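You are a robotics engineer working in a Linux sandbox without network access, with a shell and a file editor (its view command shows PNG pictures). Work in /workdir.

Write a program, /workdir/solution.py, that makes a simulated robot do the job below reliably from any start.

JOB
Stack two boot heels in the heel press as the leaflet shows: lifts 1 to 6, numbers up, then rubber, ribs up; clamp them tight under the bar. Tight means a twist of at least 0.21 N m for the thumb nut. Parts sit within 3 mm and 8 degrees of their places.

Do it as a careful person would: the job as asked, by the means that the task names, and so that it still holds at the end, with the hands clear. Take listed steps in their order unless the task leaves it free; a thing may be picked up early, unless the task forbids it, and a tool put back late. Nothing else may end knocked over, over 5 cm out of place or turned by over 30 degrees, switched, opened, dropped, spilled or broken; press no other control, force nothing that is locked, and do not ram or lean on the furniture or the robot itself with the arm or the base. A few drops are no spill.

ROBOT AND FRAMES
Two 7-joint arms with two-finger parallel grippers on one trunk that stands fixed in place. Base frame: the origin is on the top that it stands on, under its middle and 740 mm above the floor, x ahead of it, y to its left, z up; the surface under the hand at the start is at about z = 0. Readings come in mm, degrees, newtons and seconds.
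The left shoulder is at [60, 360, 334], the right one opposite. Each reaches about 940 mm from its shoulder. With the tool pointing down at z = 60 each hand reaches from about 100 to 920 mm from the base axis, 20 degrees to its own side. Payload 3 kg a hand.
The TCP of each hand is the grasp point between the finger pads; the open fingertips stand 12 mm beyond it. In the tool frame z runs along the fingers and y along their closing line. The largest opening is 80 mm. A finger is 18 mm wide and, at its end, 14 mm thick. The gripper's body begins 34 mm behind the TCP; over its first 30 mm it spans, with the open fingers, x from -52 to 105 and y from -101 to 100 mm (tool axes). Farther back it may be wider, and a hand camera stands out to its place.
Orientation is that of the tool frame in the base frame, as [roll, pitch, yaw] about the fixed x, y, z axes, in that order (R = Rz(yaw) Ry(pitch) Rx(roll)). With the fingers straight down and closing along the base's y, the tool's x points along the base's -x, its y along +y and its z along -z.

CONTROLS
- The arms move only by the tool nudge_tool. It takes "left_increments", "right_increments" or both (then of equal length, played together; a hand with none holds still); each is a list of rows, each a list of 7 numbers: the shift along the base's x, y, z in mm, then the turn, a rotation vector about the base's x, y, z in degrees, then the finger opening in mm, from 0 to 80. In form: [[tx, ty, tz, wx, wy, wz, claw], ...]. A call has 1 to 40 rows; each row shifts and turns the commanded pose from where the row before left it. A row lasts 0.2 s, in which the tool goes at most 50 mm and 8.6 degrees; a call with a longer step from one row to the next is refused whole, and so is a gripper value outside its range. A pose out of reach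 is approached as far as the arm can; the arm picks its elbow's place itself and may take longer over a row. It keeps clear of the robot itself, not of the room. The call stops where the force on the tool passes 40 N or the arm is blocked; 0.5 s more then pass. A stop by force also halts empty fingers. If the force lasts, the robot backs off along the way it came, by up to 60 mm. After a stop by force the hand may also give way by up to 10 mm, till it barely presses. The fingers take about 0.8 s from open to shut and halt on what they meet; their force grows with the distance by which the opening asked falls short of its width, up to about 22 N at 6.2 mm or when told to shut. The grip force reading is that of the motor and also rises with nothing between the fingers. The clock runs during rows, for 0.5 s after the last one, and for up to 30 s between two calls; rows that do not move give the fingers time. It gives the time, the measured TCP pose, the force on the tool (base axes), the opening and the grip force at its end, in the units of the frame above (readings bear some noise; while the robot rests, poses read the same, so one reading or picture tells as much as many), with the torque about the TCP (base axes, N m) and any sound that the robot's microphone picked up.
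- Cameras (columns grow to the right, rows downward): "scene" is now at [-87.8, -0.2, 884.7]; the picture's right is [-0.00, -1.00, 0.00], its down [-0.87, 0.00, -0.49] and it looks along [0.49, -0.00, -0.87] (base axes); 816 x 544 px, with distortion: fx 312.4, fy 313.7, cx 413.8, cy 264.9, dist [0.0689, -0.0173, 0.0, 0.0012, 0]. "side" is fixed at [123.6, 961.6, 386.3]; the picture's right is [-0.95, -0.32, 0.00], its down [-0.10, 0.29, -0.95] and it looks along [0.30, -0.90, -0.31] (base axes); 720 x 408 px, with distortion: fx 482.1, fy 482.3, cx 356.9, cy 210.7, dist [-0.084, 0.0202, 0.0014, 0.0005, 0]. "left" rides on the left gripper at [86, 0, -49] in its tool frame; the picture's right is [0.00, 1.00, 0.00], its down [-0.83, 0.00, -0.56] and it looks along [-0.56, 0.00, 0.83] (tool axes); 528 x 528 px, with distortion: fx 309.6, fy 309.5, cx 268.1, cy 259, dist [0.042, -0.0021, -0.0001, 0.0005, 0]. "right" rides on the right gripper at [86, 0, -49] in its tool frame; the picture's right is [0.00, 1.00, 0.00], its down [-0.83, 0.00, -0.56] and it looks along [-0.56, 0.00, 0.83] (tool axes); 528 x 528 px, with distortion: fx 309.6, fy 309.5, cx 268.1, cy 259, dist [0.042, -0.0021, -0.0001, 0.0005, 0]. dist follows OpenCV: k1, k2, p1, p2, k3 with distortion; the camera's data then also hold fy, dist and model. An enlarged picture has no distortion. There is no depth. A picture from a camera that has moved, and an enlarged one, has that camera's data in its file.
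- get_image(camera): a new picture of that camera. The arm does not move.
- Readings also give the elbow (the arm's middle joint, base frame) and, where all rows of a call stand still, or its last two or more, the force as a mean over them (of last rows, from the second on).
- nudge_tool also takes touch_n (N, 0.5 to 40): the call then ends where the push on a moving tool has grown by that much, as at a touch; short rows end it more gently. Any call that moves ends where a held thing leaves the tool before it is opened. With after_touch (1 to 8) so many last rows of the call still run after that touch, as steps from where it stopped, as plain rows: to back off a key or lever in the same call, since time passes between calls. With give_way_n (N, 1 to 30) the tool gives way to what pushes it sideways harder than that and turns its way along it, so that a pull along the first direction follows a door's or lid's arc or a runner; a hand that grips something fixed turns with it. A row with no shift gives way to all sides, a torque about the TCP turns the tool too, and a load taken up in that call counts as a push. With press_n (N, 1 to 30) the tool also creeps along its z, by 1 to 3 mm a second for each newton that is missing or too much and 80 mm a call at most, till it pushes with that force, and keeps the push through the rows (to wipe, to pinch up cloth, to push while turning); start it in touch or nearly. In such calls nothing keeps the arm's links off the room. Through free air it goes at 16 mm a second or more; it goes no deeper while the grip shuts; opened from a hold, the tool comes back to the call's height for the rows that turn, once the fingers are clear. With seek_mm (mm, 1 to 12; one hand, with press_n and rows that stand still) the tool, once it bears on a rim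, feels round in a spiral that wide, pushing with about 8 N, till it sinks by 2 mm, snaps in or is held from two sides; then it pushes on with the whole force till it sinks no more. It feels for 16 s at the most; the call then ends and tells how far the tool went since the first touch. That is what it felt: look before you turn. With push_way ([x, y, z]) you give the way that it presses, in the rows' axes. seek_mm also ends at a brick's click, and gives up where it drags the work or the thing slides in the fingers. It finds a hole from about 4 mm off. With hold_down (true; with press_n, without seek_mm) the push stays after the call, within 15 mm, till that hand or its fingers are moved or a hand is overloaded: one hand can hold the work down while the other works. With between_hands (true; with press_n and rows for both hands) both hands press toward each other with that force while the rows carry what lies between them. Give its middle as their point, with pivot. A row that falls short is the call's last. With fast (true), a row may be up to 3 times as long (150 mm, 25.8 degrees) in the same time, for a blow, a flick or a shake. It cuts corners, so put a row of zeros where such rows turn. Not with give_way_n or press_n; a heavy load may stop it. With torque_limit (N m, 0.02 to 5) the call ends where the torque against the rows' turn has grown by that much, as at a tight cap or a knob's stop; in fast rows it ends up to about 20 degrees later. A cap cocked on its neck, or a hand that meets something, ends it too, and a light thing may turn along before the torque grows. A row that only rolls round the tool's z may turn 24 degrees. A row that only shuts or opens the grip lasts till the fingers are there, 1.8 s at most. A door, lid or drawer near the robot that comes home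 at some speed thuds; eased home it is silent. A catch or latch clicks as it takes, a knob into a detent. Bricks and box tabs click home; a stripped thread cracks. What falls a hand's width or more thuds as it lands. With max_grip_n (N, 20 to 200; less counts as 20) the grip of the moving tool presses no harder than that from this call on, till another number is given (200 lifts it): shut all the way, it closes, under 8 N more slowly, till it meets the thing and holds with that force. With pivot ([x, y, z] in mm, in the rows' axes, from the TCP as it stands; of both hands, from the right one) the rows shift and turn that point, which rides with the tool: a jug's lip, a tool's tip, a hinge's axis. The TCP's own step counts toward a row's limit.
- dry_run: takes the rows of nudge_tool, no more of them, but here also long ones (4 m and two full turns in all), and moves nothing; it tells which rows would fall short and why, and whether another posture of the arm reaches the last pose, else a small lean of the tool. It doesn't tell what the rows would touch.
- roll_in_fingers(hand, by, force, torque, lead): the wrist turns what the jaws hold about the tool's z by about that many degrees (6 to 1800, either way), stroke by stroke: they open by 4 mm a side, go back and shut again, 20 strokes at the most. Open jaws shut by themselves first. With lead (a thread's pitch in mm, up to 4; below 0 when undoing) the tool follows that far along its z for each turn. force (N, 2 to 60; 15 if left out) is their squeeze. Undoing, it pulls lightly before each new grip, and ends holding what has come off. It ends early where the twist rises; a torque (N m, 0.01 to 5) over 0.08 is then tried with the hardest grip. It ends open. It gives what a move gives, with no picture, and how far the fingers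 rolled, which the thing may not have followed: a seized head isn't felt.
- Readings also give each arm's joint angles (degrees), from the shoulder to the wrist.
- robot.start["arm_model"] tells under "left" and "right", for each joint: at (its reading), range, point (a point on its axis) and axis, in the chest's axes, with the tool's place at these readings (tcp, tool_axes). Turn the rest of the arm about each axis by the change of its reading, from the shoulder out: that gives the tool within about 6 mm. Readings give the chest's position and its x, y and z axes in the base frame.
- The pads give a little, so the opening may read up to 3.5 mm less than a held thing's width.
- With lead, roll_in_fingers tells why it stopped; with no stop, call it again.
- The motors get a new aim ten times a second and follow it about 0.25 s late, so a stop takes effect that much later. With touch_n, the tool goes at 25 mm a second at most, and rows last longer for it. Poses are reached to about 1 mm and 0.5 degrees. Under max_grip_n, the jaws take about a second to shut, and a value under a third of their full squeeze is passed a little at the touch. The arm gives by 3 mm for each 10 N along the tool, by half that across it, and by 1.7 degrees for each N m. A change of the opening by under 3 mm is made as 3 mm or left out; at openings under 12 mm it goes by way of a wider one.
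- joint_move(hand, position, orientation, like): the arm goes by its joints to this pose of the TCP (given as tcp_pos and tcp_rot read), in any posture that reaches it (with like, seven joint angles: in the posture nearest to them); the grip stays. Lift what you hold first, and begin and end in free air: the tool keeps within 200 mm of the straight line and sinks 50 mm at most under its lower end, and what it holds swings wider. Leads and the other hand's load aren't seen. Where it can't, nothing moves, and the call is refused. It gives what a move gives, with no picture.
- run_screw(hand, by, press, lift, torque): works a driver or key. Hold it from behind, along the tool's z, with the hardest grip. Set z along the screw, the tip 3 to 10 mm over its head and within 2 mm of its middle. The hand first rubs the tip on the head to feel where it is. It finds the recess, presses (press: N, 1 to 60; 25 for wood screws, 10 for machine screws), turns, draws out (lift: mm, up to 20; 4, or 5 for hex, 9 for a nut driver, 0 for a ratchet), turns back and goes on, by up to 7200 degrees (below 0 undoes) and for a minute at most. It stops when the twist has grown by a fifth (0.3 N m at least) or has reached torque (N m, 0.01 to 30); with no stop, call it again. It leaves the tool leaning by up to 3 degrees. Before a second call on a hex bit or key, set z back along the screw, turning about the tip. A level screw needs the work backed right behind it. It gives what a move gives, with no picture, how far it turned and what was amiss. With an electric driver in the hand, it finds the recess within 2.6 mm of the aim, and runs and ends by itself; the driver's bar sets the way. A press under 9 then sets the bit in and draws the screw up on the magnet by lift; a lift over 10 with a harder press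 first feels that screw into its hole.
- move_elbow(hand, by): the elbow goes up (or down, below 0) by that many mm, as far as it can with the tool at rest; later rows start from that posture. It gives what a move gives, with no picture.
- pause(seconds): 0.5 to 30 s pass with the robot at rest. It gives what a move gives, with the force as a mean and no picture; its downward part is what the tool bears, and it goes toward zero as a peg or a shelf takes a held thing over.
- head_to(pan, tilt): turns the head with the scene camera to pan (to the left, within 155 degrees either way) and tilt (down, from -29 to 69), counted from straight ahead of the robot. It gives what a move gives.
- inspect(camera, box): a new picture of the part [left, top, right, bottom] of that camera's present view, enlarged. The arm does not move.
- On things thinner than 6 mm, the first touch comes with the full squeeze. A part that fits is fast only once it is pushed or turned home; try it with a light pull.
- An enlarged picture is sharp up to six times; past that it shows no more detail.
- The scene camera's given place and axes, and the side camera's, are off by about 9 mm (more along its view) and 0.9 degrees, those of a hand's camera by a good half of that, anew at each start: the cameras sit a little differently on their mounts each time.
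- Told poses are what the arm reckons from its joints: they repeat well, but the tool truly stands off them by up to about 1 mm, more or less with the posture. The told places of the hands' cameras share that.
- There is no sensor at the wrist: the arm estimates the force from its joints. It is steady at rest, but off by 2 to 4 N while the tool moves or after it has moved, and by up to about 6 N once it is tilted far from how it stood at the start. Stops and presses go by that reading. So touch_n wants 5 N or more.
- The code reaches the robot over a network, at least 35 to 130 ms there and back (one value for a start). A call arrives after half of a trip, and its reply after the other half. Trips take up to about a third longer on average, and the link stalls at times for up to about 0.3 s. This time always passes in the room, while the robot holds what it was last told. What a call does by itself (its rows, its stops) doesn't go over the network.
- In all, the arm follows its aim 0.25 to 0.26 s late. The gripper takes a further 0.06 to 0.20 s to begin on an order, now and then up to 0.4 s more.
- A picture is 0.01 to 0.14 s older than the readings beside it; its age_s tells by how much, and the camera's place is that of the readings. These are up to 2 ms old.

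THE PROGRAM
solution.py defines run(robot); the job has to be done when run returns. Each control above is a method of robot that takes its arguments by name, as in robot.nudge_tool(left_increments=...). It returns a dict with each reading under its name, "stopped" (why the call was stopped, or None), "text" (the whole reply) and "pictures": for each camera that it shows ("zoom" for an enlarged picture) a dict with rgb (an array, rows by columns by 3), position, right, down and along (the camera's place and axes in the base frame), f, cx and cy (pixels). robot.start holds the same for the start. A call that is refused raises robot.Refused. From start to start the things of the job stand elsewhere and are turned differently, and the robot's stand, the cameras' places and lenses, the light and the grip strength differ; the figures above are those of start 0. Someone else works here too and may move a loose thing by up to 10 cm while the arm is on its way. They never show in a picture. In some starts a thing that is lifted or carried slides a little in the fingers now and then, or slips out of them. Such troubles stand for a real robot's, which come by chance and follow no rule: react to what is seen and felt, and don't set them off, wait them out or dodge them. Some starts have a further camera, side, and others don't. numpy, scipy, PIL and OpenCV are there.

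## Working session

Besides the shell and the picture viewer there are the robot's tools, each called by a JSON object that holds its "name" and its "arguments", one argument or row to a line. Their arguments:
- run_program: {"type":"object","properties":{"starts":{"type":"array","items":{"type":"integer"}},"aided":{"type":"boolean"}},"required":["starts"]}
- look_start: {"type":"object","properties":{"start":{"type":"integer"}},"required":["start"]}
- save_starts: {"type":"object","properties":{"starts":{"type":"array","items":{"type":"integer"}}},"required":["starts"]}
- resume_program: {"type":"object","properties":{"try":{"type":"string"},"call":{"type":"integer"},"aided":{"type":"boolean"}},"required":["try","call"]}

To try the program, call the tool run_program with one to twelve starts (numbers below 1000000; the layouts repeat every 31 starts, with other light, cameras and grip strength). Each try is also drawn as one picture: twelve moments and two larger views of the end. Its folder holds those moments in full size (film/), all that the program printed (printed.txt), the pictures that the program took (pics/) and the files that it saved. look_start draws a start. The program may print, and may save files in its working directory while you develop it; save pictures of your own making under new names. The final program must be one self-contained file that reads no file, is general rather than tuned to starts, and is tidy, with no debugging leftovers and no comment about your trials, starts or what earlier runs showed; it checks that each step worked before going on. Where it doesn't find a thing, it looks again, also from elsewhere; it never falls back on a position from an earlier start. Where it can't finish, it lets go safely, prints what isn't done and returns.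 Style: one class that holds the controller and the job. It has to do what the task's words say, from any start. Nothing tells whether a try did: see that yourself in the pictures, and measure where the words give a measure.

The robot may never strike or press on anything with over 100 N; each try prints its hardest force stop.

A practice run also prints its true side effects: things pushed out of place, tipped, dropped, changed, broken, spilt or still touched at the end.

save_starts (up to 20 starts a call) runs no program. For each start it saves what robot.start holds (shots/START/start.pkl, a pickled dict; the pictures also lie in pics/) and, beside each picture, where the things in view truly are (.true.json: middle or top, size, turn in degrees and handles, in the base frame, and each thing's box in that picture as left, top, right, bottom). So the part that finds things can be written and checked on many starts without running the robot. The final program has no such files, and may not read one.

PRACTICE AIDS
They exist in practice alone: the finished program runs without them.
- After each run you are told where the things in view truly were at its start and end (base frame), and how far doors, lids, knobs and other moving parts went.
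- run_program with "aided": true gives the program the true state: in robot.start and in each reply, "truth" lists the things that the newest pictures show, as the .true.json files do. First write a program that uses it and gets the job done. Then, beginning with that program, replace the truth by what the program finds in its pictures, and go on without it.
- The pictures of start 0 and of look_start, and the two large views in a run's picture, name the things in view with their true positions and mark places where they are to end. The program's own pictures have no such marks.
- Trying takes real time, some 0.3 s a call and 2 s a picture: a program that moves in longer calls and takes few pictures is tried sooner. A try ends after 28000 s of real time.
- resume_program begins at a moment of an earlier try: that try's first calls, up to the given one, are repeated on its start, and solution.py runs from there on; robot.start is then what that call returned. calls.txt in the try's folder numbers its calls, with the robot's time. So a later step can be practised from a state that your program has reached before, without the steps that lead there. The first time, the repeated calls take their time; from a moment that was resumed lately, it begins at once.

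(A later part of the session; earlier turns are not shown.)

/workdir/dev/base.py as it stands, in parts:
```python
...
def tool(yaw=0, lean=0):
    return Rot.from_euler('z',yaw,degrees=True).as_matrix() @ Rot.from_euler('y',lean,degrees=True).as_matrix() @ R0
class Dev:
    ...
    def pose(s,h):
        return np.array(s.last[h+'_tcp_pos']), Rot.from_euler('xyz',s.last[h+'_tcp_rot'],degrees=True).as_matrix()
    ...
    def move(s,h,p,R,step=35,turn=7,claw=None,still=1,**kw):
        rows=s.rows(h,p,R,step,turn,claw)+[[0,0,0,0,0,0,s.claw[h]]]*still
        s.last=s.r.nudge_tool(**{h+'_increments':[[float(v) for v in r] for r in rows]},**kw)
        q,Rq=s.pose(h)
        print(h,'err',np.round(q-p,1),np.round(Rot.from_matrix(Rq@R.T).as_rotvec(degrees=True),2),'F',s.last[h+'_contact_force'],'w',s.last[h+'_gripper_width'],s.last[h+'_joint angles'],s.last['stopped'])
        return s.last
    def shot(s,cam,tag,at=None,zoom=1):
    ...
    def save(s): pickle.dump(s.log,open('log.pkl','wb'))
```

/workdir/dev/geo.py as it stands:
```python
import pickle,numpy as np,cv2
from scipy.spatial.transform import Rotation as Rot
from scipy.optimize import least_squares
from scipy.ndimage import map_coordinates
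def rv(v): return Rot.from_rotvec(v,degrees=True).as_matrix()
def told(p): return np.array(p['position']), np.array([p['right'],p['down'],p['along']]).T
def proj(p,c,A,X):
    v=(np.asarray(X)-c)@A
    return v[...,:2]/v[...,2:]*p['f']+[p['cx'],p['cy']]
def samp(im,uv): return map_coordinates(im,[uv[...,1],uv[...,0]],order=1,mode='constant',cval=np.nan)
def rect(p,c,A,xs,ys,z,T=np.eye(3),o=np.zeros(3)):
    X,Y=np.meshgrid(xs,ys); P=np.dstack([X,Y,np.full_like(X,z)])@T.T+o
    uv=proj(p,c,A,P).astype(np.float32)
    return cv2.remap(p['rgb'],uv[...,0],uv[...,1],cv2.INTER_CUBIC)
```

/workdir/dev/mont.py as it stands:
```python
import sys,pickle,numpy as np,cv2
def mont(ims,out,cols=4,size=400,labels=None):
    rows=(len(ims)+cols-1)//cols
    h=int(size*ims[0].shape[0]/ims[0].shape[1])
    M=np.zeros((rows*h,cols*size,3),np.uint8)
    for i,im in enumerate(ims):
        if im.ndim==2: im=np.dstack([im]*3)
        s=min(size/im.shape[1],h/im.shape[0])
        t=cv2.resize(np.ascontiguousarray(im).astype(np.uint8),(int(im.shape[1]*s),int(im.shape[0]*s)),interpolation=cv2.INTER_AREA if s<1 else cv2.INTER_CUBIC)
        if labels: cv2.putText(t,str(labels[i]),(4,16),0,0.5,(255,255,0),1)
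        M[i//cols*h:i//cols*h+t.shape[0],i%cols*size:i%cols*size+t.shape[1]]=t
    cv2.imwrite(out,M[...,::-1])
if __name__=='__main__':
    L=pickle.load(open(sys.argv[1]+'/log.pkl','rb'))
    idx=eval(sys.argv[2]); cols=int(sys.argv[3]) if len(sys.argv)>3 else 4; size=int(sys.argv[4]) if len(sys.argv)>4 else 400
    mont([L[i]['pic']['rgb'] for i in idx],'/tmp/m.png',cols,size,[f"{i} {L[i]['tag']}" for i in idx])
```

View /tmp/m.png

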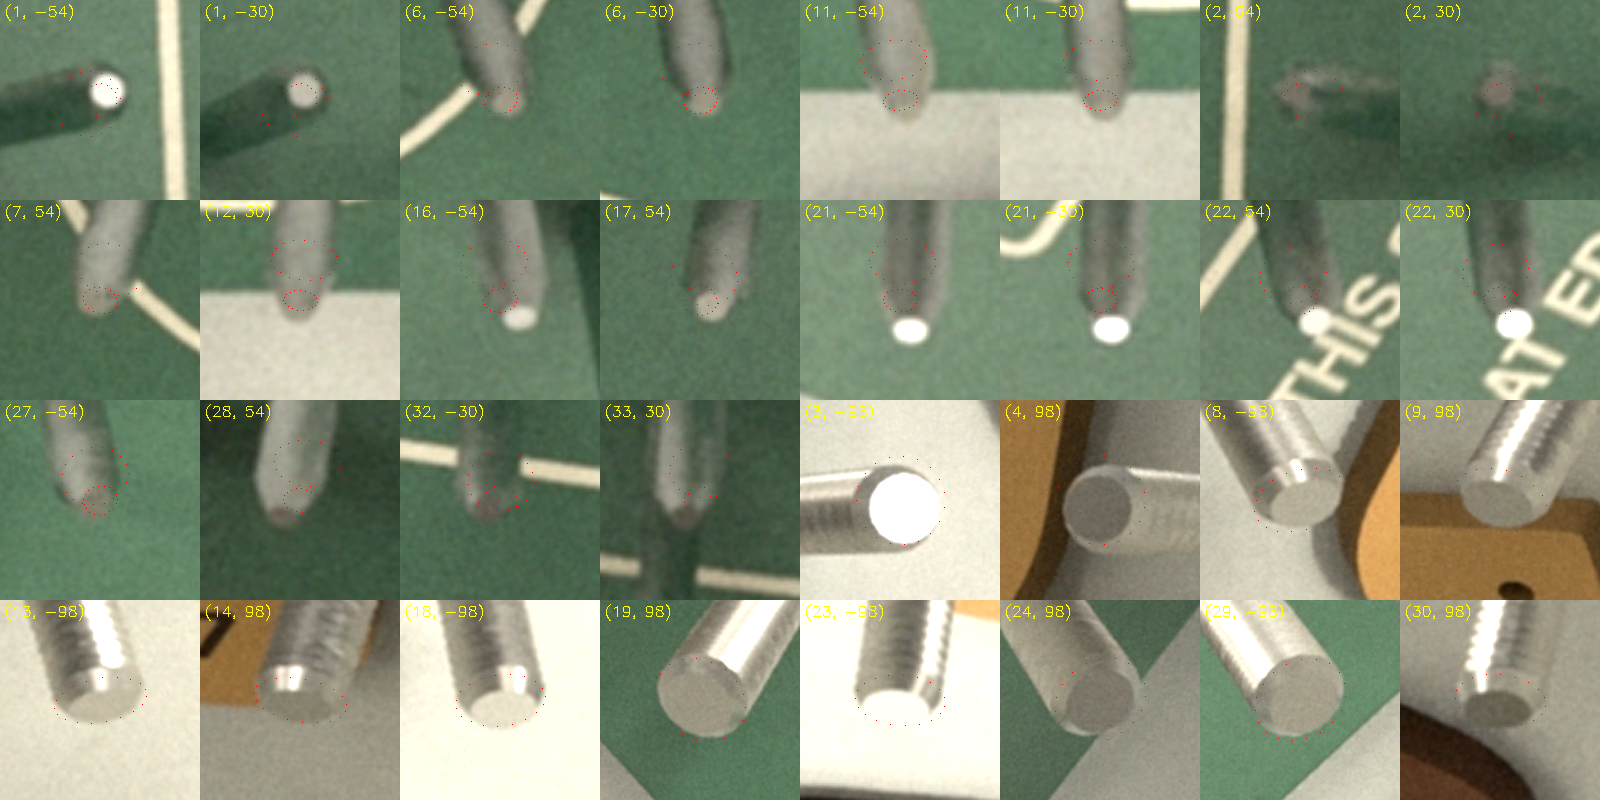

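```bash
cd /workdir/dev; cat > m5.py <<'EOF'
from geo import *
from mont import mont
L=pickle.load(open('../runs/004_start0/log.pkl','rb'))
g,cams=pickle.load(open('cams4.pkl','rb'))
k=42/g[0]
def cam(i):
    c=cams[i][:3].copy(); c=(c-[0,0,12])*k; return c,rv(cams[i][3:])
def tri(obs,y,z,W):
    def res(d):
        r=[]
        for i,x,u,v in obs:
            p=L[i]['pic'];c,A=cam(i); X=np.array([x,y,z]); s=p['f']/((X-c)@A)[2]
            r+=list((proj(p,c,A,X+[d[0]*np.sign(x),d[1],d[2]])-proj(p,c,A,X))/s-(np.array([u,v])-100)*W/100)
        return r
    s=least_squares(res,[0,0,0]);print(np.round(s.x+[0,y,z],2),np.round(np.std(s.fun),2))
tri([(1,-54,107,90),(1,-30,104,90),(6,-54,106,102),(6,-30,103,100),(11,-54,105,107),(16,-54,119,117),(17,54,111,106),(21,-54,110,130),(21,-30,111,129),(22,54,115,122),(22,30,114,123),(27,-54,95,103),(28,54,84,117),(32,-30,86,110),(33,30,85,117),(2,30,97,90)],-12,45.,6)
tri([(3,-98,104,109),(4,98,98,110),(8,-98,102,101),(9,98,106,102),(13,-98,99,106),(14,98,104,105),(18,-98,103,108),(19,98,100,102),(23,-98,98,107),(24,98,102,101),(29,-98,102,99),(30,98,98,109)],-6,74.,9)
# hand-eye with the new scale
G=[0,5,10,15,20,25,26,31]
def res(x):
    r=[]
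    for j in G:
        c,A=told(L[j+(j!=25)]['pic']); c2=c+A@x[:3]; A2=A@rv(x[3:6]); TT=rv([0,0,x[9]]); cc,AA=cam(j)
        r+=[TT@cc+x[6:9]-c2, Rot.from_matrix(A2.T@TT@AA).as_rotvec(degrees=True)*2]
    return np.concatenate(r)
s=least_squares(res,np.r_[np.zeros(6),232,97,12,-98]); print(np.round(s.x,2)); he=s.x
def wc(i):
    c,A=told(L[i]['pic']); return c+A@he[:3],A@rv(he[3:6])
ims=[]
for i,x,y,yaw,z in[(47,426,-219,-65,7),(55,197,-75,-110,7),(53,238,-172,-104,7),(51,315,-86,-101,7),(43,461,-7,-114,7),(45,413,-136,-79,7),(49,314,-169,-101,6),(39,440,140,0,12)]:
    c,A=wc(i); xs=np.arange(-40,40,.2)
    im=rect(L[i]['pic'],c,A,xs,-xs,z,rv([0,0,yaw]),np.array([x,y,0.])); im=np.clip(im*2.,0,255).astype(np.uint8)
    im[::50,::4]=(255,0,0); im[::4,::50]=(255,0,0); ims.append(im)
mont(ims,'/tmp/m.png',4,400)
pickle.dump(he,open('he4.pkl','wb'))
EOF
python3 m5.py
```

```text
[ 4.000e-02 -1.282e+01  4.659e+01] 0.18
[-0.   -5.79 74.41] 0.3
[ 2.0000e-01  3.9500e+00 -5.9900e+00  1.4000e-01  3.9000e-01 -0.0000e+00
  2.3118e+02  9.6700e+01  1.6070e+01 -9.7690e+01]
```

View /tmp/m.png

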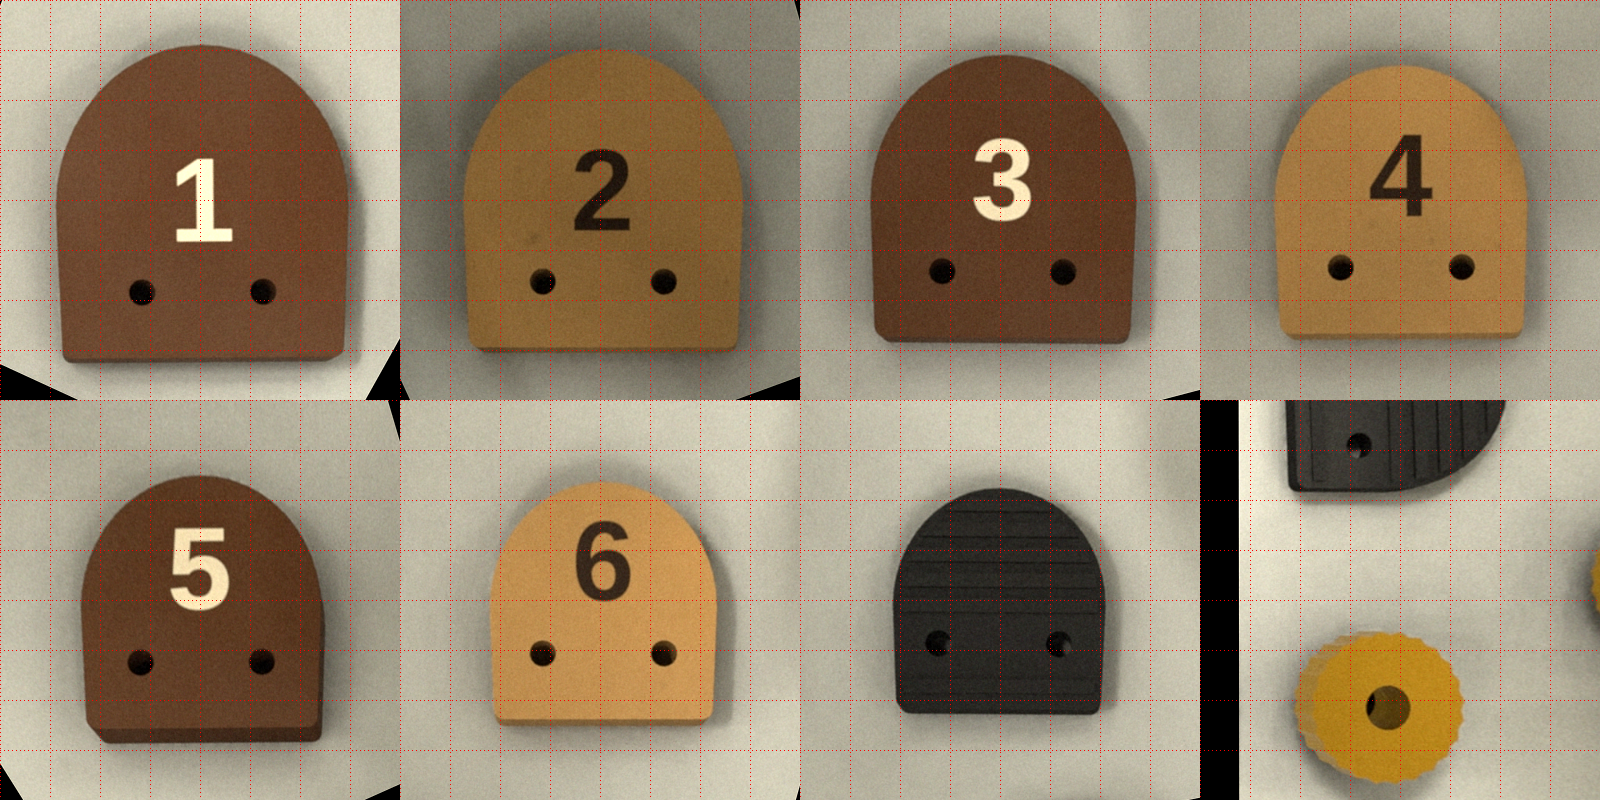

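```bash
cd /workdir; cat dev/base.py > solution.py; cat >> solution.py <<'EOF'
def rz(a): return Rot.from_euler('z',a,degrees=True).as_matrix()
def exact(d,h,p,R,**kw):
    d.move(h,p,R,still=1,**kw)
    for i in range(3):
        q,Rq=d.pose(h)
        if np.linalg.norm(q-p)<.25 and np.linalg.norm(Rot.from_matrix(Rq@R.T).as_rotvec(degrees=True))<.2: break
        d.move(h,p,R,still=2)
def run(robot):
    d=Dev(robot); h='right'
    d.move(h,[400,0,280],tool())
    P=np.array([231.2,96.7,0]); T=rz(-97.7)
    for n,x,y,yaw,L,W in[(1,426,-219,-65,62,58),(2,197,-75,-110,59,55.4),(3,238,-172,-104,56,52.8)]:
        R=tool(yaw+90)
        g=np.array([x,y,0])+rz(yaw)@[0,-2,0]
        gy=L/2-2-13
        d.move(h,g+[0,0,110],R,claw=W+14)
        exact(d,h,g+[0,0,35],R)
        d.shot(h,'above')
        if n==1:
            r=d.move(h,g+[0,0,8],R,step=2,touch_n=6,still=0); print(r['text'])
        exact(d,h,g+[0,0,13.5],R)
        d.shot(h,'down')
        r=d.move(h,g+[0,0,13.5],R,claw=0,still=5); print(r['text'])
        d.shot(h,'grip')
        d.move(h,g+[0,0,110],R)
        d.shot(h,'up')
        t=P+T@[42,-13+gy,0]; R=tool(-7.7)
        d.move(h,t+[0,0,110],R)
        exact(d,h,t+[0,0,95],R)
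        d.shot(h,'hover')
        d.shot(h,'hover',t+[-10,0,80],2)
        exact(d,h,t+[0,0,78],R)
        d.shot(h,'near',t+[-10,0,70],2)
        d.shot('side','side',t+[0,0,60],5)
        r=d.move(h,t+[0,0,59],R,step=1.5,touch_n=6,still=0); print(r['text'])
        d.shot(h,'in',t+[-10,0,50],2)
        d.shot('side','side',t+[0,0,60],5)
        q,Rq=d.pose(h)
        r=d.move(h,q,Rq,claw=W+8,still=5); print(r['text'])
        d.shot(h,'open')
        d.shot('side','side',t+[0,0,60],5)
        d.move(h,t+[0,0,120],R)
    d.save()
EOF
```

```text
(no output)
```

{"name": "run_program", "arguments": {
  "starts": [0]
}}

```text
start 0: the program ran to its end; ended at 102 s after 107 calls; force stops 11, the hardest at 41 N; side effects: none; picture: runs/005_start0/film.png
truly, at the start (base frame, mm): heel press middle [232.0, 97.0, 44.0], turned -98.0 degrees; heel lift middle [211.0, 397.0, 4.0], turned -77.0 degrees; heel lift middle [426.0, -219.0, 4.0], turned -65.0 degrees; heel lift middle [197.0, -75.0, 4.0], turned -110.0 degrees; heel lift middle [335.0, 277.0, 4.0], turned -100.0 degrees; heel lift middle [238.0, -172.0, 4.0], turned -104.0 degrees; heel lift middle [428.0, 360.0, 4.0], turned -75.0 degrees; heel lift middle [315.0, -86.0, 4.0], turned -101.0 degrees; heel lift middle [223.0, 281.0, 4.0], turned -90.0 degrees; heel lift middle [461.0, -7.0, 4.0], turned -114.0 degrees; heel lift middle [318.0, 409.0, 4.0], turned -97.0 degrees; heel lift middle [465.0, 262.0, 4.0], turned -106.0 degrees; heel lift middle [413.0, -136.0, 4.0], turned -79.0 degrees; rubber top piece middle [444.0, 185.0, 3.0], turned -88.0 degrees; rubber top piece middle [314.0, -169.0, 3.0], turned -101.0 degrees; clamp bar middle [356.0, 109.0, 6.0], turned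 -78.0 degrees
truly, at the end (base frame, mm): heel press middle [232.0, 96.0, 44.0], turned -98.0 degrees; heel lift middle [211.0, 397.0, 4.0], turned -77.0 degrees; heel lift middle [261.0, 47.0, 18.0], turned -121.0 degrees; heel lift middle [197.0, -75.0, 4.0], turned -110.0 degrees; heel lift middle [335.0, 277.0, 4.0], turned -100.0 degrees; heel lift middle [228.0, 55.0, 24.0], turned -98.0 degrees; heel lift middle [428.0, 360.0, 4.0], turned -75.0 degrees; heel lift middle [315.0, -86.0, 4.0], turned -101.0 degrees; heel lift middle [223.0, 281.0, 4.0], turned -90.0 degrees; heel lift middle [461.0, -7.0, 4.0], turned -114.0 degrees; heel lift middle [318.0, 409.0, 4.0], turned -97.0 degrees; heel lift middle [465.0, 262.0, 4.0], turned -106.0 degrees; heel lift middle [413.0, -136.0, 4.0], turned -79.0 degrees; rubber top piece middle [444.0, 185.0, 3.0], turned -88.0 degrees; rubber top piece middle [314.0, -169.0, 3.0], turned -101.0 degrees; clamp bar middle [356.0, 109.0, 6.0], turned -78.0 degrees
30.7] None
right err [-0.2  0.2  0.5] [-0.11 -0.09 -0.3 ] F [0.4, -0.6, -0.4] w 51.2 [-36.2, -41.6, 112.7, 141.3, 66.3, 41.9, 31.6] None
right err [ 0.2  0.3 -0.6] [ 0.4  -0.05  0.2 ] F [0.0, 0.5, -0.1] w 51.2 [-36.5, -41.4, 113.1, 141.4, 67.0, 41.3, 30.4] None
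right err [0.1 0.2 0.5] [-0.11 -0.09  0.2 ] F [1.5, 0.6, -0.7] w 51.2 [-36.3, -41.6, 112.8, 141.3, 66.2, 41.8, 31.0] None
right err [ 0.2  0.2 -0.4] [-0.11 -0.09 -0.3 ] F [0.7, -0.7, 0.2] w 51.2 [-41.3, -41.0, 118.7, 140.5, 67.4, 38.4, 30.5] None
time: 98.5
left_tcp_pos: [458.9, 490.6, 293.9]
left_tcp_rot: [180.0, 0.0, 180.0]
left_contact_force: [0.5, -0.7, 0.4]
left_wrist_torque: [-0.13, 0.03, 0.02]
left_gripper_width: 80.1
left_grasp_force: 0.1
left_joint angles: [-17.7, -19.5, -0.5, 145.4, -0.2, 54.1, -18.0]
left_elbow: [34.1, 352.1, 659.2]
right_tcp_pos: [225.8, 55.3, 58.6]
right_tcp_rot: [-179.9, 0.1, 172.0]
right_contact_force: [0.7, -0.7, 0.2]
right_wrist_torque: [0.16, 0.0, 0.02]
right_gripper_width: 51.2
right_grasp_force: 21.8
right_joint angles: [-41.3, -41.0, 118.7, 140.5, 67.4, 38.4, 30.5]
right_elbow: [-70.2, -148.8, 546.7]
right joints allow a turn about the tool's z of: [0.0, -270.0]
chest position: [-0.0, -0.1, 334.1]
chest axes: [[1.0, 0.0, 0.0], [0.0, 1.0, 0.0], [0.0, 0.0, 1.0]]
head pan, tilt: [-0.2, 60.6]
stops so far: 11, the hardest at 41 N
right err [0.3 2.2 0.4] [-0.1   0.01 -0.  ] F [2.0, 7.3, -0.9] w 59.4 [-41.4, -41.2, 118.7, 140.1, 67.0, 38.7, 31.0] None
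time: 100.7
left_tcp_pos: [458.9, 490.6, 293.9]
left_tcp_rot: [180.0, 0.0, 180.0]
left_contact_force: [0.5, -0.6, 0.5]
left_mean force: [0.47, -0.71, 0.51]
left_wrist_torque: [-0.13, 0.01, 0.03]
left_gripper_width: 80.1
left_grasp_force: 0.1
left_joint angles: [-17.7, -19.5, -0.5, 145.4, -0.2, 54.1, -18.0]
left_elbow: [34.1, 352.1, 659.2]
right_tcp_pos: [226.1, 57.5, 59.0]
right_tcp_rot: [-179.8, 0.1, 172.0]
right_contact_force: [2.0, 7.3, -0.9]
right_mean force: [1.96, 6.1, -0.74]
right_wrist_torque: [-0.02, -0.03, -0.07]
right_gripper_width: 59.4
right_grasp_force: 0.1
right_joint angles: [-41.4, -41.2, 118.7, 140.1, 67.0, 38.7, 31.0]
right_elbow: [-70.9, -148.0, 545.9]
right joints allow a turn about the tool's z of: [0.0, -270.0]
chest position: [-0.0, -0.1, 334.1]
chest axes: [[1.0, 0.0, 0.0], [0.0, 1.0, 0.0], [0.0, 0.0, 1.0]]
head pan, tilt: [-0.2, 60.6]
stops so far: 11, the hardest at 41 N
right err [-0.4 -3.2 -0.6] [ 0.13  0.18 -0.  ] F [1.9, 1.2, -0.8] w 61.3 [-29.7, -35.2, 104.0, 143.8, 56.8, 42.2, 36.5] None
```

```bash
cd /workdir; d=$(ls -d runs/* | tail -1); grep -v -E '^(left|chest|head|right_(tcp_rot|elbow|joint|wrist)|right joints|time)' $d/printed.txt | cut -c1-150 | head -70;  python3 dev/mont.py $d "range(12)" 4 400
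```

```text
right err [-0.2 -0.1  0.3] [-0. -0.  0.] F [1.1, -1.2, 0.8] w 80.1 [34.8, -5.5, 11.7, 133.0, 1.4, 52.4, 45.6] None
right err [-0.4 -0.7 -0.5] [-0.18  0.14 -0.1 ] F [1.5, -0.4, 0.4] w 72.0 [23.5, 1.5, -2.5, 158.0, -0.1, 20.7, -3.8] None
right err [-0.4  0.1  0.1] [ 0.31 -0.19 -0.1 ] F [0.8, -0.7, -0.1] w 72.0 [22.0, 16.9, -0.4, 155.9, 2.6, 6.9, -5.9] None
right err [ 0.9 -0.5  0.3] [-0.08  0.18  0.2 ] F [0.3, -0.9, -0.1] w 72.0 [22.5, 17.0, -1.0, 155.5, 2.1, 7.7, -5.8] None
right err [-0.1  0.8 -0.1] [-0.04  0.09  0.2 ] F [0.5, -1.4, -0.2] w 72.0 [22.7, 17.0, -1.0, 155.6, 2.1, 7.6, -5.6] None
right err [-0.2 -0.3 -0.1] [-0.06 -0.36 -0.3 ] F [0.9, -0.9, -0.4] w 72.0 [23.1, 17.0, -1.5, 155.9, 2.0, 6.8, -5.0] None
right err [-0.6  0.1  4.3] [-0.04  0.09 -0.3 ] F [0.7, 0.5, 0.6] w 72.0 [22.1, 21.7, -0.5, 154.3, 2.4, 4.1, -5.4] stopped in row 14 (right hand): the 
right_tcp_pos: [423.6, -219.7, 12.3]
right_contact_force: [0.7, 0.5, 0.6]
right_gripper_width: 72.0
right_grasp_force: 0.1
stopped in row 14 (right hand): the force on the tool changed by as much as was asked; the commanded pose now lies on the row's line, as far along as 
right err [ 0.5 -0.1 -0.4] [-0.04  0.09  0.2 ] F [0.6, 0.0, 0.6] w 72.0 [22.0, 21.6, -0.4, 154.2, 2.2, 4.3, -5.8] None
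right err [0.3 0.1 0.7] [-0.04  0.09  0.2 ] F [0.3, 0.3, 0.0] w 72.0 [22.0, 21.4, -0.5, 154.3, 2.2, 4.4, -5.8] None
right err [-0.7 -0.2 -0.4] [-0.04  0.09  0.2 ] F [-0.1, -0.4, 0.9] w 72.0 [22.0, 21.6, -0.4, 154.4, 2.2, 4.2, -5.7] None
right err [ 0.2 -0.2 -0.4] [-0.06 -0.36 -0.3 ] F [-0.3, -1.1, 1.7] w 72.0 [22.5, 21.7, -0.9, 154.5, 2.3, 3.5, -5.2] None
right err [-0.1 -0.1  0.4] [ 0.27  0.13 -0.1 ] F [-0.1, 0.6, 0.3] w 56.3 [21.2, 21.4, 0.3, 154.4, 2.5, 4.2, -5.9] None
right_tcp_pos: [424.1, -219.9, 13.9]
right_contact_force: [-0.1, 0.6, 0.3]
right_mean force: [-0.11, 0.4, 0.95]
right_gripper_width: 56.3
right_grasp_force: 21.7
right err [-0.1 -0.1 -0.2] [-0.13  0.27 -0.1 ] F [1.0, 0.4, -2.1] w 56.3 [22.2, 1.5, -1.2, 157.9, -0.1, 20.8, -3.8] None
right err [-0.5  1.  -0.5] [-0.   0.   0.3] F [1.6, -1.9, -1.5] w 56.3 [47.9, 9.2, 18.9, 147.3, -7.2, 24.2, 80.6] None
right err [0.2 0.  0.6] [-0.   0.  -0.1] F [0.8, -1.9, -0.4] w 56.3 [48.5, 11.6, 17.7, 147.2, -9.4, 22.1, 82.4] None
right err [ 0.4 -0.2 -0.6] [ 0.  -0.  -0.2] F [1.0, -1.9, -0.1] w 56.3 [48.6, 11.8, 17.6, 147.2, -9.6, 21.9, 82.6] None
right err [-0.  -0.1  0.4] [ 0.  -0.   0.3] F [1.0, -1.6, -1.3] w 56.3 [48.5, 11.6, 17.8, 147.2, -9.4, 22.1, 82.1] None
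right err [-0.1 -0.1  0.3] [ 0.  -0.  -0.2] F [1.4, -1.7, -1.3] w 56.3 [48.6, 11.6, 17.7, 147.2, -9.4, 22.0, 82.6] None
right err [0.1 0.3 0. ] [ 0.  -0.  -0.2] F [2.2, -1.2, -0.3] w 56.3 [49.6, 14.6, 16.1, 146.7, -12.1, 19.6, 84.6] None
right err [ 0.2  0.3 -0.2] [-0.   0.   0.3] F [2.2, -1.1, -1.0] w 56.3 [49.5, 14.7, 16.2, 146.7, -12.2, 19.6, 84.1] None
right err [-0.2 -0.3 -0.4] [ 0.  -0.  -0.2] F [2.0, -1.2, -1.3] w 56.3 [49.6, 14.6, 16.1, 146.8, -12.2, 19.6, 84.6] None
right err [-0.1 -0.4  0.5] [-0.1   0.01  0.3 ] F [1.7, -1.5, -0.8] w 56.3 [49.4, 14.5, 16.3, 146.8, -12.1, 19.7, 84.0] None
right err [ 0.1  0.  15.5] [-0.   0.   0.3] F [2.0, -2.1, -0.3] w 56.3 [49.7, 15.2, 15.9, 146.6, -12.7, 19.1, 84.4] stopped in row 5 (right hand): the
right_tcp_pos: [228.6, 54.7, 74.5]
right_contact_force: [2.0, -2.1, -0.3]
right_gripper_width: 56.3
right_grasp_force: 22.1
stopped in row 5 (right hand): the force on the tool changed by as much as was asked; the commanded pose now lies on the row's line, as far along as t
right err [0.3 1.  0.4] [0. 0. 0.] F [2.6, 0.4, -0.6] w 65.8 [49.8, 15.3, 15.9, 146.5, -12.7, 19.3, 84.5] None
right_tcp_pos: [228.9, 55.7, 74.9]
right_contact_force: [2.6, 0.4, -0.6]
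right_mean force: [2.48, 0.08, -0.52]
right_gripper_width: 65.8
right_grasp_force: 0.0
right err [-0.6 -1.3 -0.7] [-0.2   0.03 -0.2 ] F [0.6, 0.7, -0.7] w 66.4 [47.3, 7.3, 19.7, 147.7, -5.7, 25.7, 79.9] None
right err [ 0.1 -0.2  0.2] [ 0.18 -0.38  0.1 ] F [1.2, -1.3, 1.5] w 69.2 [48.1, -9.1, 19.6, 171.3, 9.3, 17.2, 78.5] None
right err [ 0.7  1.7 19.5] [-0.  0. -0.] F [0.3, 0.0, 0.3] w 69.2 [46.4, 7.1, 12.9, 168.4, -19.2, 4.9, 98.4] stopped in row 4 (right hand): the force 
right err [ 0.3  2.2 20. ] [ 0.28 -0.1  -0.  ] F [-0.1, -0.2, -0.1] w 69.2 [46.7, 7.1, 12.6, 168.5, -19.6, 4.5, 98.6] stopped in row 2 (right hand): t
right err [ 0.6  2.5 19. ] [ 0.47 -0.17 -0.  ] F [2.0, 0.3, -2.4] w 69.2 [47.2, 7.4, 11.7, 168.5, -20.4, 4.1, 99.2] stopped in row 2 (right hand): the
right err [ 0.5  3.7 18. ] [ 1.22 -0.44 -0.  ] F [1.1, 0.6, -2.0] w 69.2 [49.4, 7.9, 9.1, 168.5, -22.6, 2.7, 101.0] stopped in row 2 (right hand): the
right err [ 2.1  6.7 35.8] [ 4.59 -1.13  0.18] F [1.3, 1.5, -1.0] w 69.2 [57.7, 10.0, -0.7, 169.1, -26.0, -3.9, 102.9] stopped in row 3 (right hand): 
right err [ 2.7  7.  33.7] [ 5.97 -1.42  0.16] F [1.3, 1.5, -1.0] w 69.2 [62.0, 11.1, -5.1, 169.4, -25.6, -7.0, 102.5] stopped in row 3 (right hand): 
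right err [ 2.4  7.2 33.8] [ 6.1  -1.36  0.06] F [2.0, 1.6, 0.3] w 69.2 [61.4, 11.1, -4.5, 169.4, -25.6, -7.0, 102.6] stopped in row 2 (right hand): t
right err [ 2.4  7.2 32.4] [ 6.7  -1.46  0.25] F [2.5, 1.1, -0.5] w 69.2 [62.6, 11.7, -5.7, 169.7, -25.1, -8.5, 101.9] stopped in row 2 (right hand): 
right err [ 3.   6.9 33.6] [ 7.49 -1.63  0.33] F [1.5, 0.4, 0.0] w 58.0 [63.4, 11.8, -6.6, 170.0, -24.7, -9.7, 101.4] stopped in row 2 (right hand): t
right_tcp_pos: [198.1, -67.4, 47.1]
right_contact_force: [1.5, 0.4, 0.0]
right_gripper_width: 58.0
right_grasp_force: 1.3
stops so far: 9, the hardest at 41 N
stopped in row 2 (right hand): the force on the tool passed its limit at 40 N (the readings are from after the stop); the commanded pose is now the me
right err [-0.4 -0.2 -1.4] [-0.84  0.31 -0.3 ] F [1.0, 1.5, -1.0] w 0.0 [22.4, -11.2, 49.9, 169.7, 25.5, 20.3, 67.8] None
right err [-0.2 -0.1  1. ] [-0.3   0.04  0.4 ] F [-0.5, -0.3, -0.7] w 0.0 [16.0, 13.2, 48.6, 146.7, -22.7, 26.6, 91.7] None
right err [-0.1 -0.4 -0.6] [ 0.21  0.07 -0.2 ] F [1.4, -1.0, 1.4] w 0.0 [19.2, 16.3, 44.2, 146.4, -28.0, 24.1, 95.9] None
right err [-0.2  0.5  0.8] [ 0.31  0.06 -0.1 ] F [1.3, -0.7, 1.1] w 0.0 [19.2, 16.2, 44.3, 146.3, -27.8, 24.3, 95.8] None
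right err [ 0.9  0.  -0.6] [-0.2   0.03  0.4 ] F [0.5, -0.3, 1.0] w 0.0 [19.2, 16.4, 44.2, 146.0, -28.0, 24.9, 95.4] None
right err [-0.1 -0.4 -0.3] [-0.2   0.03 -0.2 ] F [0.4, 0.0, 1.3] w 0.0 [19.4, 16.3, 44.1, 146.1, -27.9, 24.9, 95.9] None
right err [ 0.2 -0.3  0.6] [ 0.34 -0.45 -0.2 ] F [2.9, -0.9, 3.4] w 0.0 [23.1, 18.9, 39.4, 145.7, -33.5, 22.5, 100.2] None
right err [0.4 0.3 0.6] [-0.11 -0.09  0.2 ] F [4.3, -2.9, 5.6] w 0.0 [22.6, 19.2, 40.0, 145.2, -32.7, 23.3, 99.1] None
right err [0.3 0.3 0.7] [-0.05  0.41  0.1 ] F [4.1, -1.9, 5.4] w 0.0 [22.1, 19.3, 40.5, 145.3, -32.0, 23.2, 98.4] None
```

View /tmp/m.png

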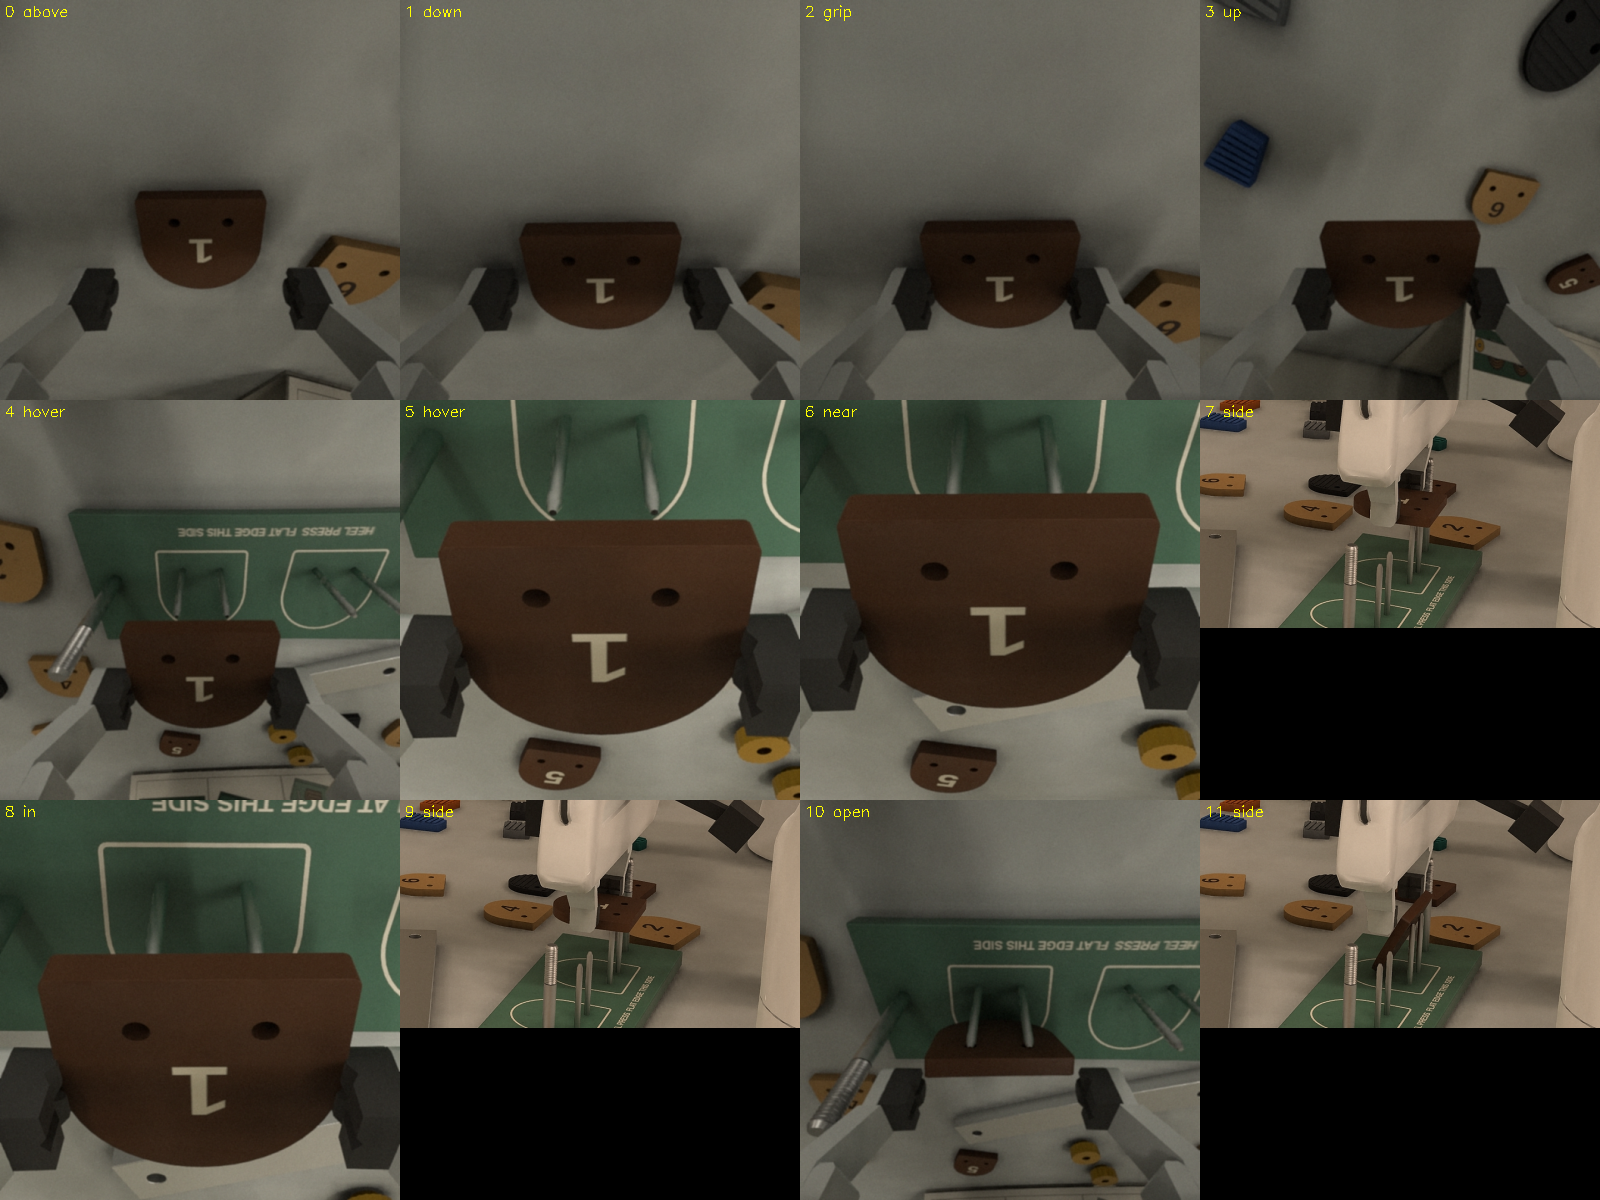

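```bash
cd /workdir; d=runs/005_start0; python3 dev/mont.py $d "[28,31,32,33,34,35]" 3 530
```

```text
(no output)
```

View /tmp/m.png

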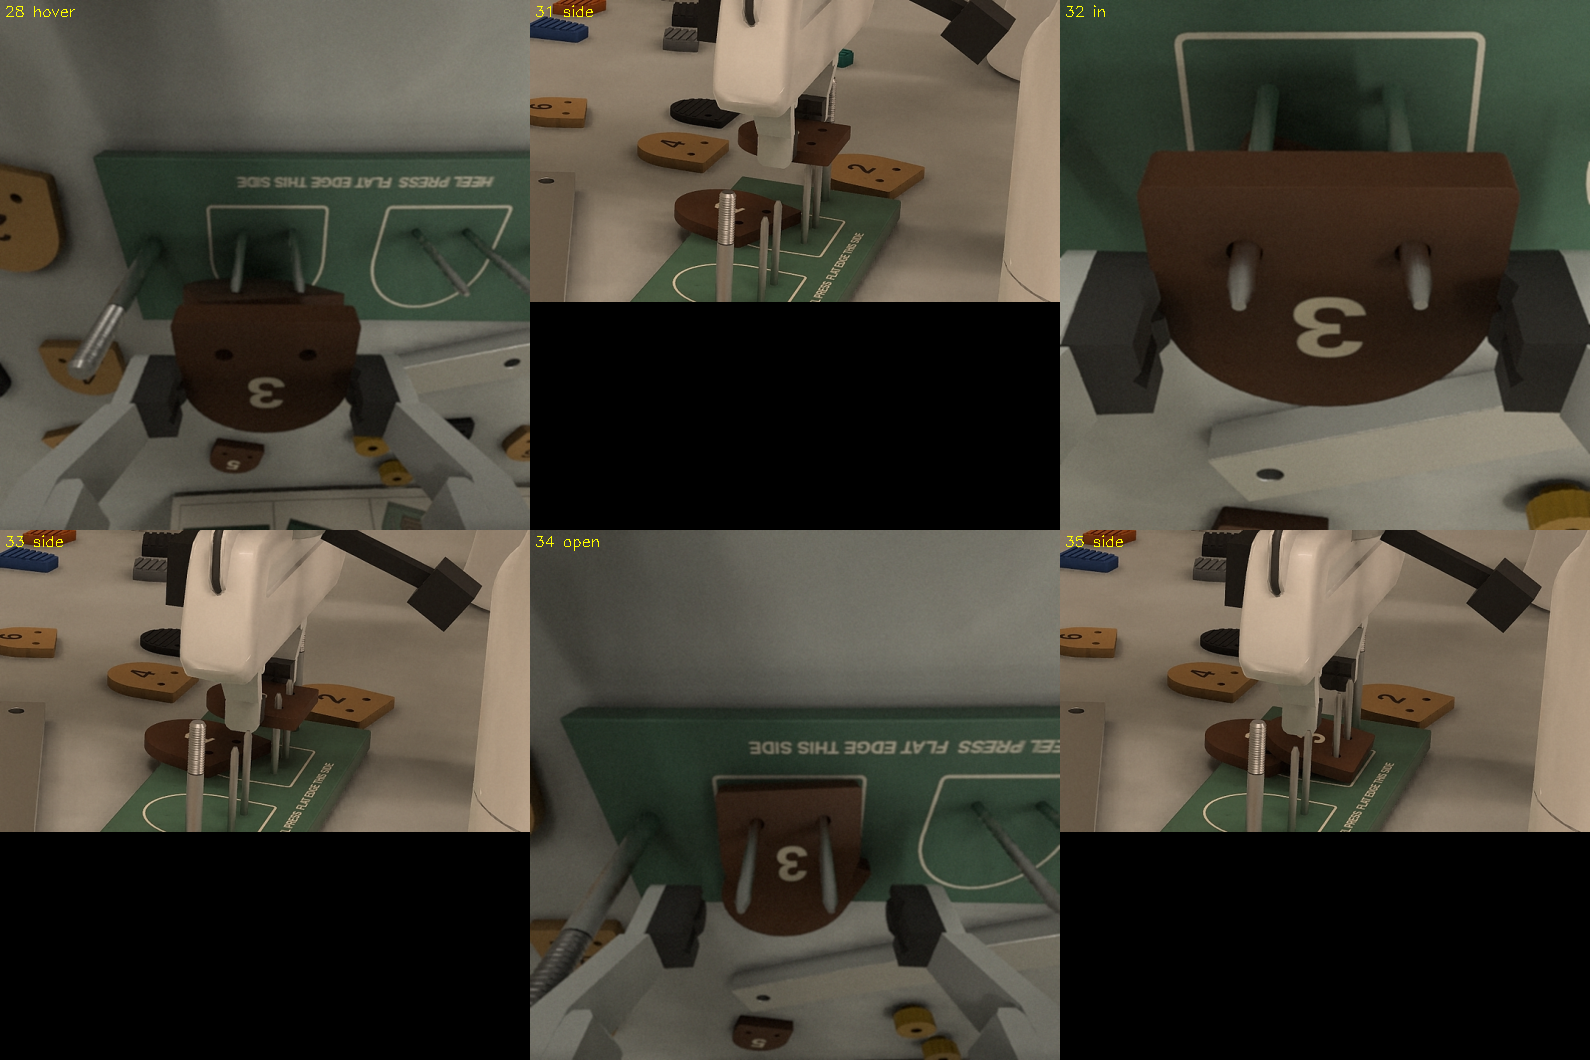

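```bash
cd /workdir/dev; cat > kin.py <<'EOF'
import numpy as np
from scipy.spatial.transform import Rotation as Rot
LINK_A = (0, 0, 0, 82.5, -82.5, 0, 88)
LINK_D = (0, 0, 316, 0, 384, 0, 0)
LINK_TWIST = (0, -1, 1, 1, -1, 1, 1)
TOOL_LENGTH = 207
JOINT_SIGN = np.array([1, 1, 1, -1, 1, -1, 1])
JOINT_ZERO = np.array([0, 0, 0, 0, 0, 180, 180])
RANGE=np.array([[-164.0, 164.0], [-99.0, 99.0], [-164.0, 164.0], [6.0, 174.0], [-164.0, 164.0], [-33.0, 179.0], [-209.0, 119.0]])
SH={'left':np.array([60,360,334.]),'right':np.array([60,-360,334.])}
MIR={'left':np.array([1,-1,1.]),'right':np.ones(3)}
def link_turn(i, angle):
    c, s, t = np.cos(angle), np.sin(angle), LINK_TWIST[i]
    R = np.zeros(np.shape(angle) + (3, 3))
    R[..., 0, 0], R[..., 0, 1] = c, -s
    if t:
        R[..., 2, 0], R[..., 2, 1], R[..., 1, 2] = t * s, t * c, -t
    else:
        R[..., 1, 0], R[..., 1, 1], R[..., 2, 2] = s, c, 1
    return R
def frames(hand, joints):
    q = np.radians(np.asarray(joints) * JOINT_SIGN + JOINT_ZERO)
    R, p, out = np.broadcast_to(np.diag(MIR[hand]), q.shape[:-1] + (3, 3)), SH[hand], []
    for i in range(7):
        p = p + R[..., 0] * LINK_A[i]
        R = R @ link_turn(i, q[..., i])
        p = p + R[..., 2] * LINK_D[i]
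        out.append((R, p))
    out.append((R * MIR[hand], p + R[..., 2] * TOOL_LENGTH))
    return out
def ik(hand, R, p, step=3):
    m=MIR[hand]
    R7 = m[:,None]*R*m; p7=(p-SH[hand])*m-R7[:,2]*TOOL_LENGTH
    q7=np.radians(np.arange(*RANGE[6],step)+180)
    R6=R7@link_turn(6,q7).transpose(0,2,1)
    w=p7-88*R6[...,0]
    upper,fore=np.hypot(316,82.5),np.hypot(384,82.5)
    with np.errstate(invalid='ignore'):
        q4=np.arccos((upper**2+fore**2-(w**2).sum(1))/(2*upper*fore))-np.pi-np.arctan(82.5/316)-np.arctan(82.5/384)
        # shoulder seen from the wrist, frame 5 with q5=0
        v4=np.einsum('nji,j->ni',link_turn(3,q4),[-82.5,0,-316])-[-82.5,384,0]
        v6=np.einsum('nji,nj->ni',R6,-w)
        half=np.arccos(v4[:,1]/np.hypot(v6[:,0],v6[:,1]))
    out=[]
    for s in(1,-1):
        q6=np.arctan2(v6[:,0],v6[:,1])+s*half
        v5=np.einsum('nij,nj->ni',link_turn(5,q6),v6)
        q5=-np.arctan2(v5[:,1]/v4[:,0],v5[:,0]/v4[:,0])
        R3=R6@(link_turn(3,q4)@link_turn(4,q5)@link_turn(5,q6)).transpose(0,2,1)
        for t in(1,-1):
            out.append(np.c_[np.arctan2(t*R3[:,1,2],t*R3[:,0,2]),t*np.arccos(np.clip(R3[:,2,2],-1,1)),np.arctan2(t*R3[:,2,1],-t*R3[:,2,0]),q4,q5,q6,q7])
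    J=(np.degrees(np.vstack(out))-JOINT_ZERO)*JOINT_SIGN
    mid=RANGE.mean(1); J=(J-mid+180)%360-180+mid
    return J[((J>=RANGE[:,0])&(J<=RANGE[:,1])).all(1)]
if __name__=='__main__':
    import pickle
    for s in range(3):
        d=pickle.load(open(f'../shots/{s}/start.pkl','rb'))
        for h in SH:
            R,p=frames(h,d[h+'_joint angles'])[-1]; print(np.round(p-d[h+'_tcp_pos'],1),np.round(Rot.from_matrix(R).as_euler('xyz',degrees=True),1))
            J=ik(h,R,p); print(len(J),abs(frames(h,J)[-1][1]-p).max() if len(J) else None, abs(J-d[h+'_joint angles']).max(1).min() if len(J) else None)
    for e in pickle.load(open('../runs/004_start0/log.pkl','rb'))[::6]:
        st=e['state'];R,p=frames('right',st['right_joint angles'])[-1]; print(np.round(p-st['right_tcp_pos'],1),np.round(Rot.from_matrix(R@Rot.from_euler('xyz',st['right_tcp_rot'],degrees=True).as_matrix().T).as_rotvec(degrees=True),2))
EOF
python3 kin.py
```

```text
[0.4 0.  0.4] [1.799e+02 1.000e-01 1.800e+02]
68 3.979039320256561e-13 3.157748772266455
[-0.2  0.3 -0.8] [-180.   -0. -180.]
36 7.958078640513122e-13 5.04003675138884
[0.2 0.  0.5] [-1.8e+02  1.0e-01  1.8e+02]
70 4.547473508864641e-13 4.263256414560601e-14
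[ 0.4 -0.1  1.1] [-180.    0.  180.]
39 1.3073986337985843e-12 0.3759577543341548
[-0.2  0.3  0.1] [1.799e+02 1.000e-01 1.800e+02]
67 5.684341886080801e-13 7.867275916624266
[ 0.4 -0.2  0.8] [180.    0.2 179.9]
40 6.252776074688882e-13 5.713348575016914
[-0.2  0.3 -0.1] [-0.01 -0.04  0.08]
[ 0.3 -0.1  0.1] [ 0.03 -0.06 -0.01]
[-0.2 -0.  -0.1] [ 0.05 -0.05  0.05]
[-0.   0.5  0.1] [ 0.05 -0.05  0.01]
[-0.1 -0.3 -0.4] [ 0.04 -0.    0.03]
[-0.1  0.3  0.4] [ 0.05  0.02 -0.06]
[0.  0.2 0.2] [0.03 0.03 0.02]
[-0.3  0.  -0.4] [ 0.    0.09 -0.06]
[-0.5 -0.2 -0.2] [-0.12  0.04  0.09]
[-0.3  0.4  0.1] [ 0.04 -0.02  0.04]
```

```bash
cd /workdir/dev; cat > m6.py <<'EOF'
from geo import *
import json
from mont import mont
p=json.load(open('../runs/003_start0/pics/001_zoom.json')); c,A=told(p)
uv=np.array([[86,58],[740,80],[710,510],[147,490.]])
def corners(x):
    o=np.array([x[0],x[1],0]); R=rv([0,0,x[2]]); up=R@[np.sin(np.radians(x[3])),0,np.cos(np.radians(x[3]))]; l=R@[0,1,0]
    return np.array([o+l*x[4]/2+up*x[5],o-l*x[4]/2+up*x[5],o-l*x[4]/2,o+l*x[4]/2])
s=least_squares(lambda x:(proj(p,c,A,corners(x))-uv).ravel(),[530,100,0,20,400,300]); print(np.round(s.x,1),np.round(s.fun,1)); print(np.round(corners(s.x)))
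ims=[]
for st in range(31):
    d=pickle.load(open(f'../shots/{st}/start.pkl','rb')); p=d['pictures']['scene']; c,A=told(p)
    X,Y=np.meshgrid(np.arange(900,-150,-3.),np.arange(1000,-620,-3.),indexing='ij'); v=(np.dstack([X,Y,0*X])-c)@A
    n=v[...,:2]/v[...,2:]; r2=(n**2).sum(-1,keepdims=True); k=p['dist']; n=n*(1+k[0]*r2+k[1]*r2**2)
    u=(n*[p['f'],p['fy']]+[p['cx'],p['cy']]).astype(np.float32)
    im=cv2.remap(p['rgb'],u[...,0],u[...,1],cv2.INTER_LINEAR)
    for x in(0,500,600): im[(900-x)//3,::4]=(255,0,0)
    im[::4,1000//3]=(255,0,0)
    ims.append(im)
idx=[0,8,9,10,11,14,17,18,22,24,26,30]
mont([ims[i] for i in idx],'/tmp/m.png',3,540,idx)
EOF
python3 m6.py
```

```text
[544.7 133.1  -2.9  31.3 425.3 302.4] [-0.1  0.5 -0.9 -0.5  1.   1.   0.2 -1. ]
[[712. 338. 259.]
 [691. -87. 259.]
 [534. -79.   0.]
 [555. 346.   0.]]
```

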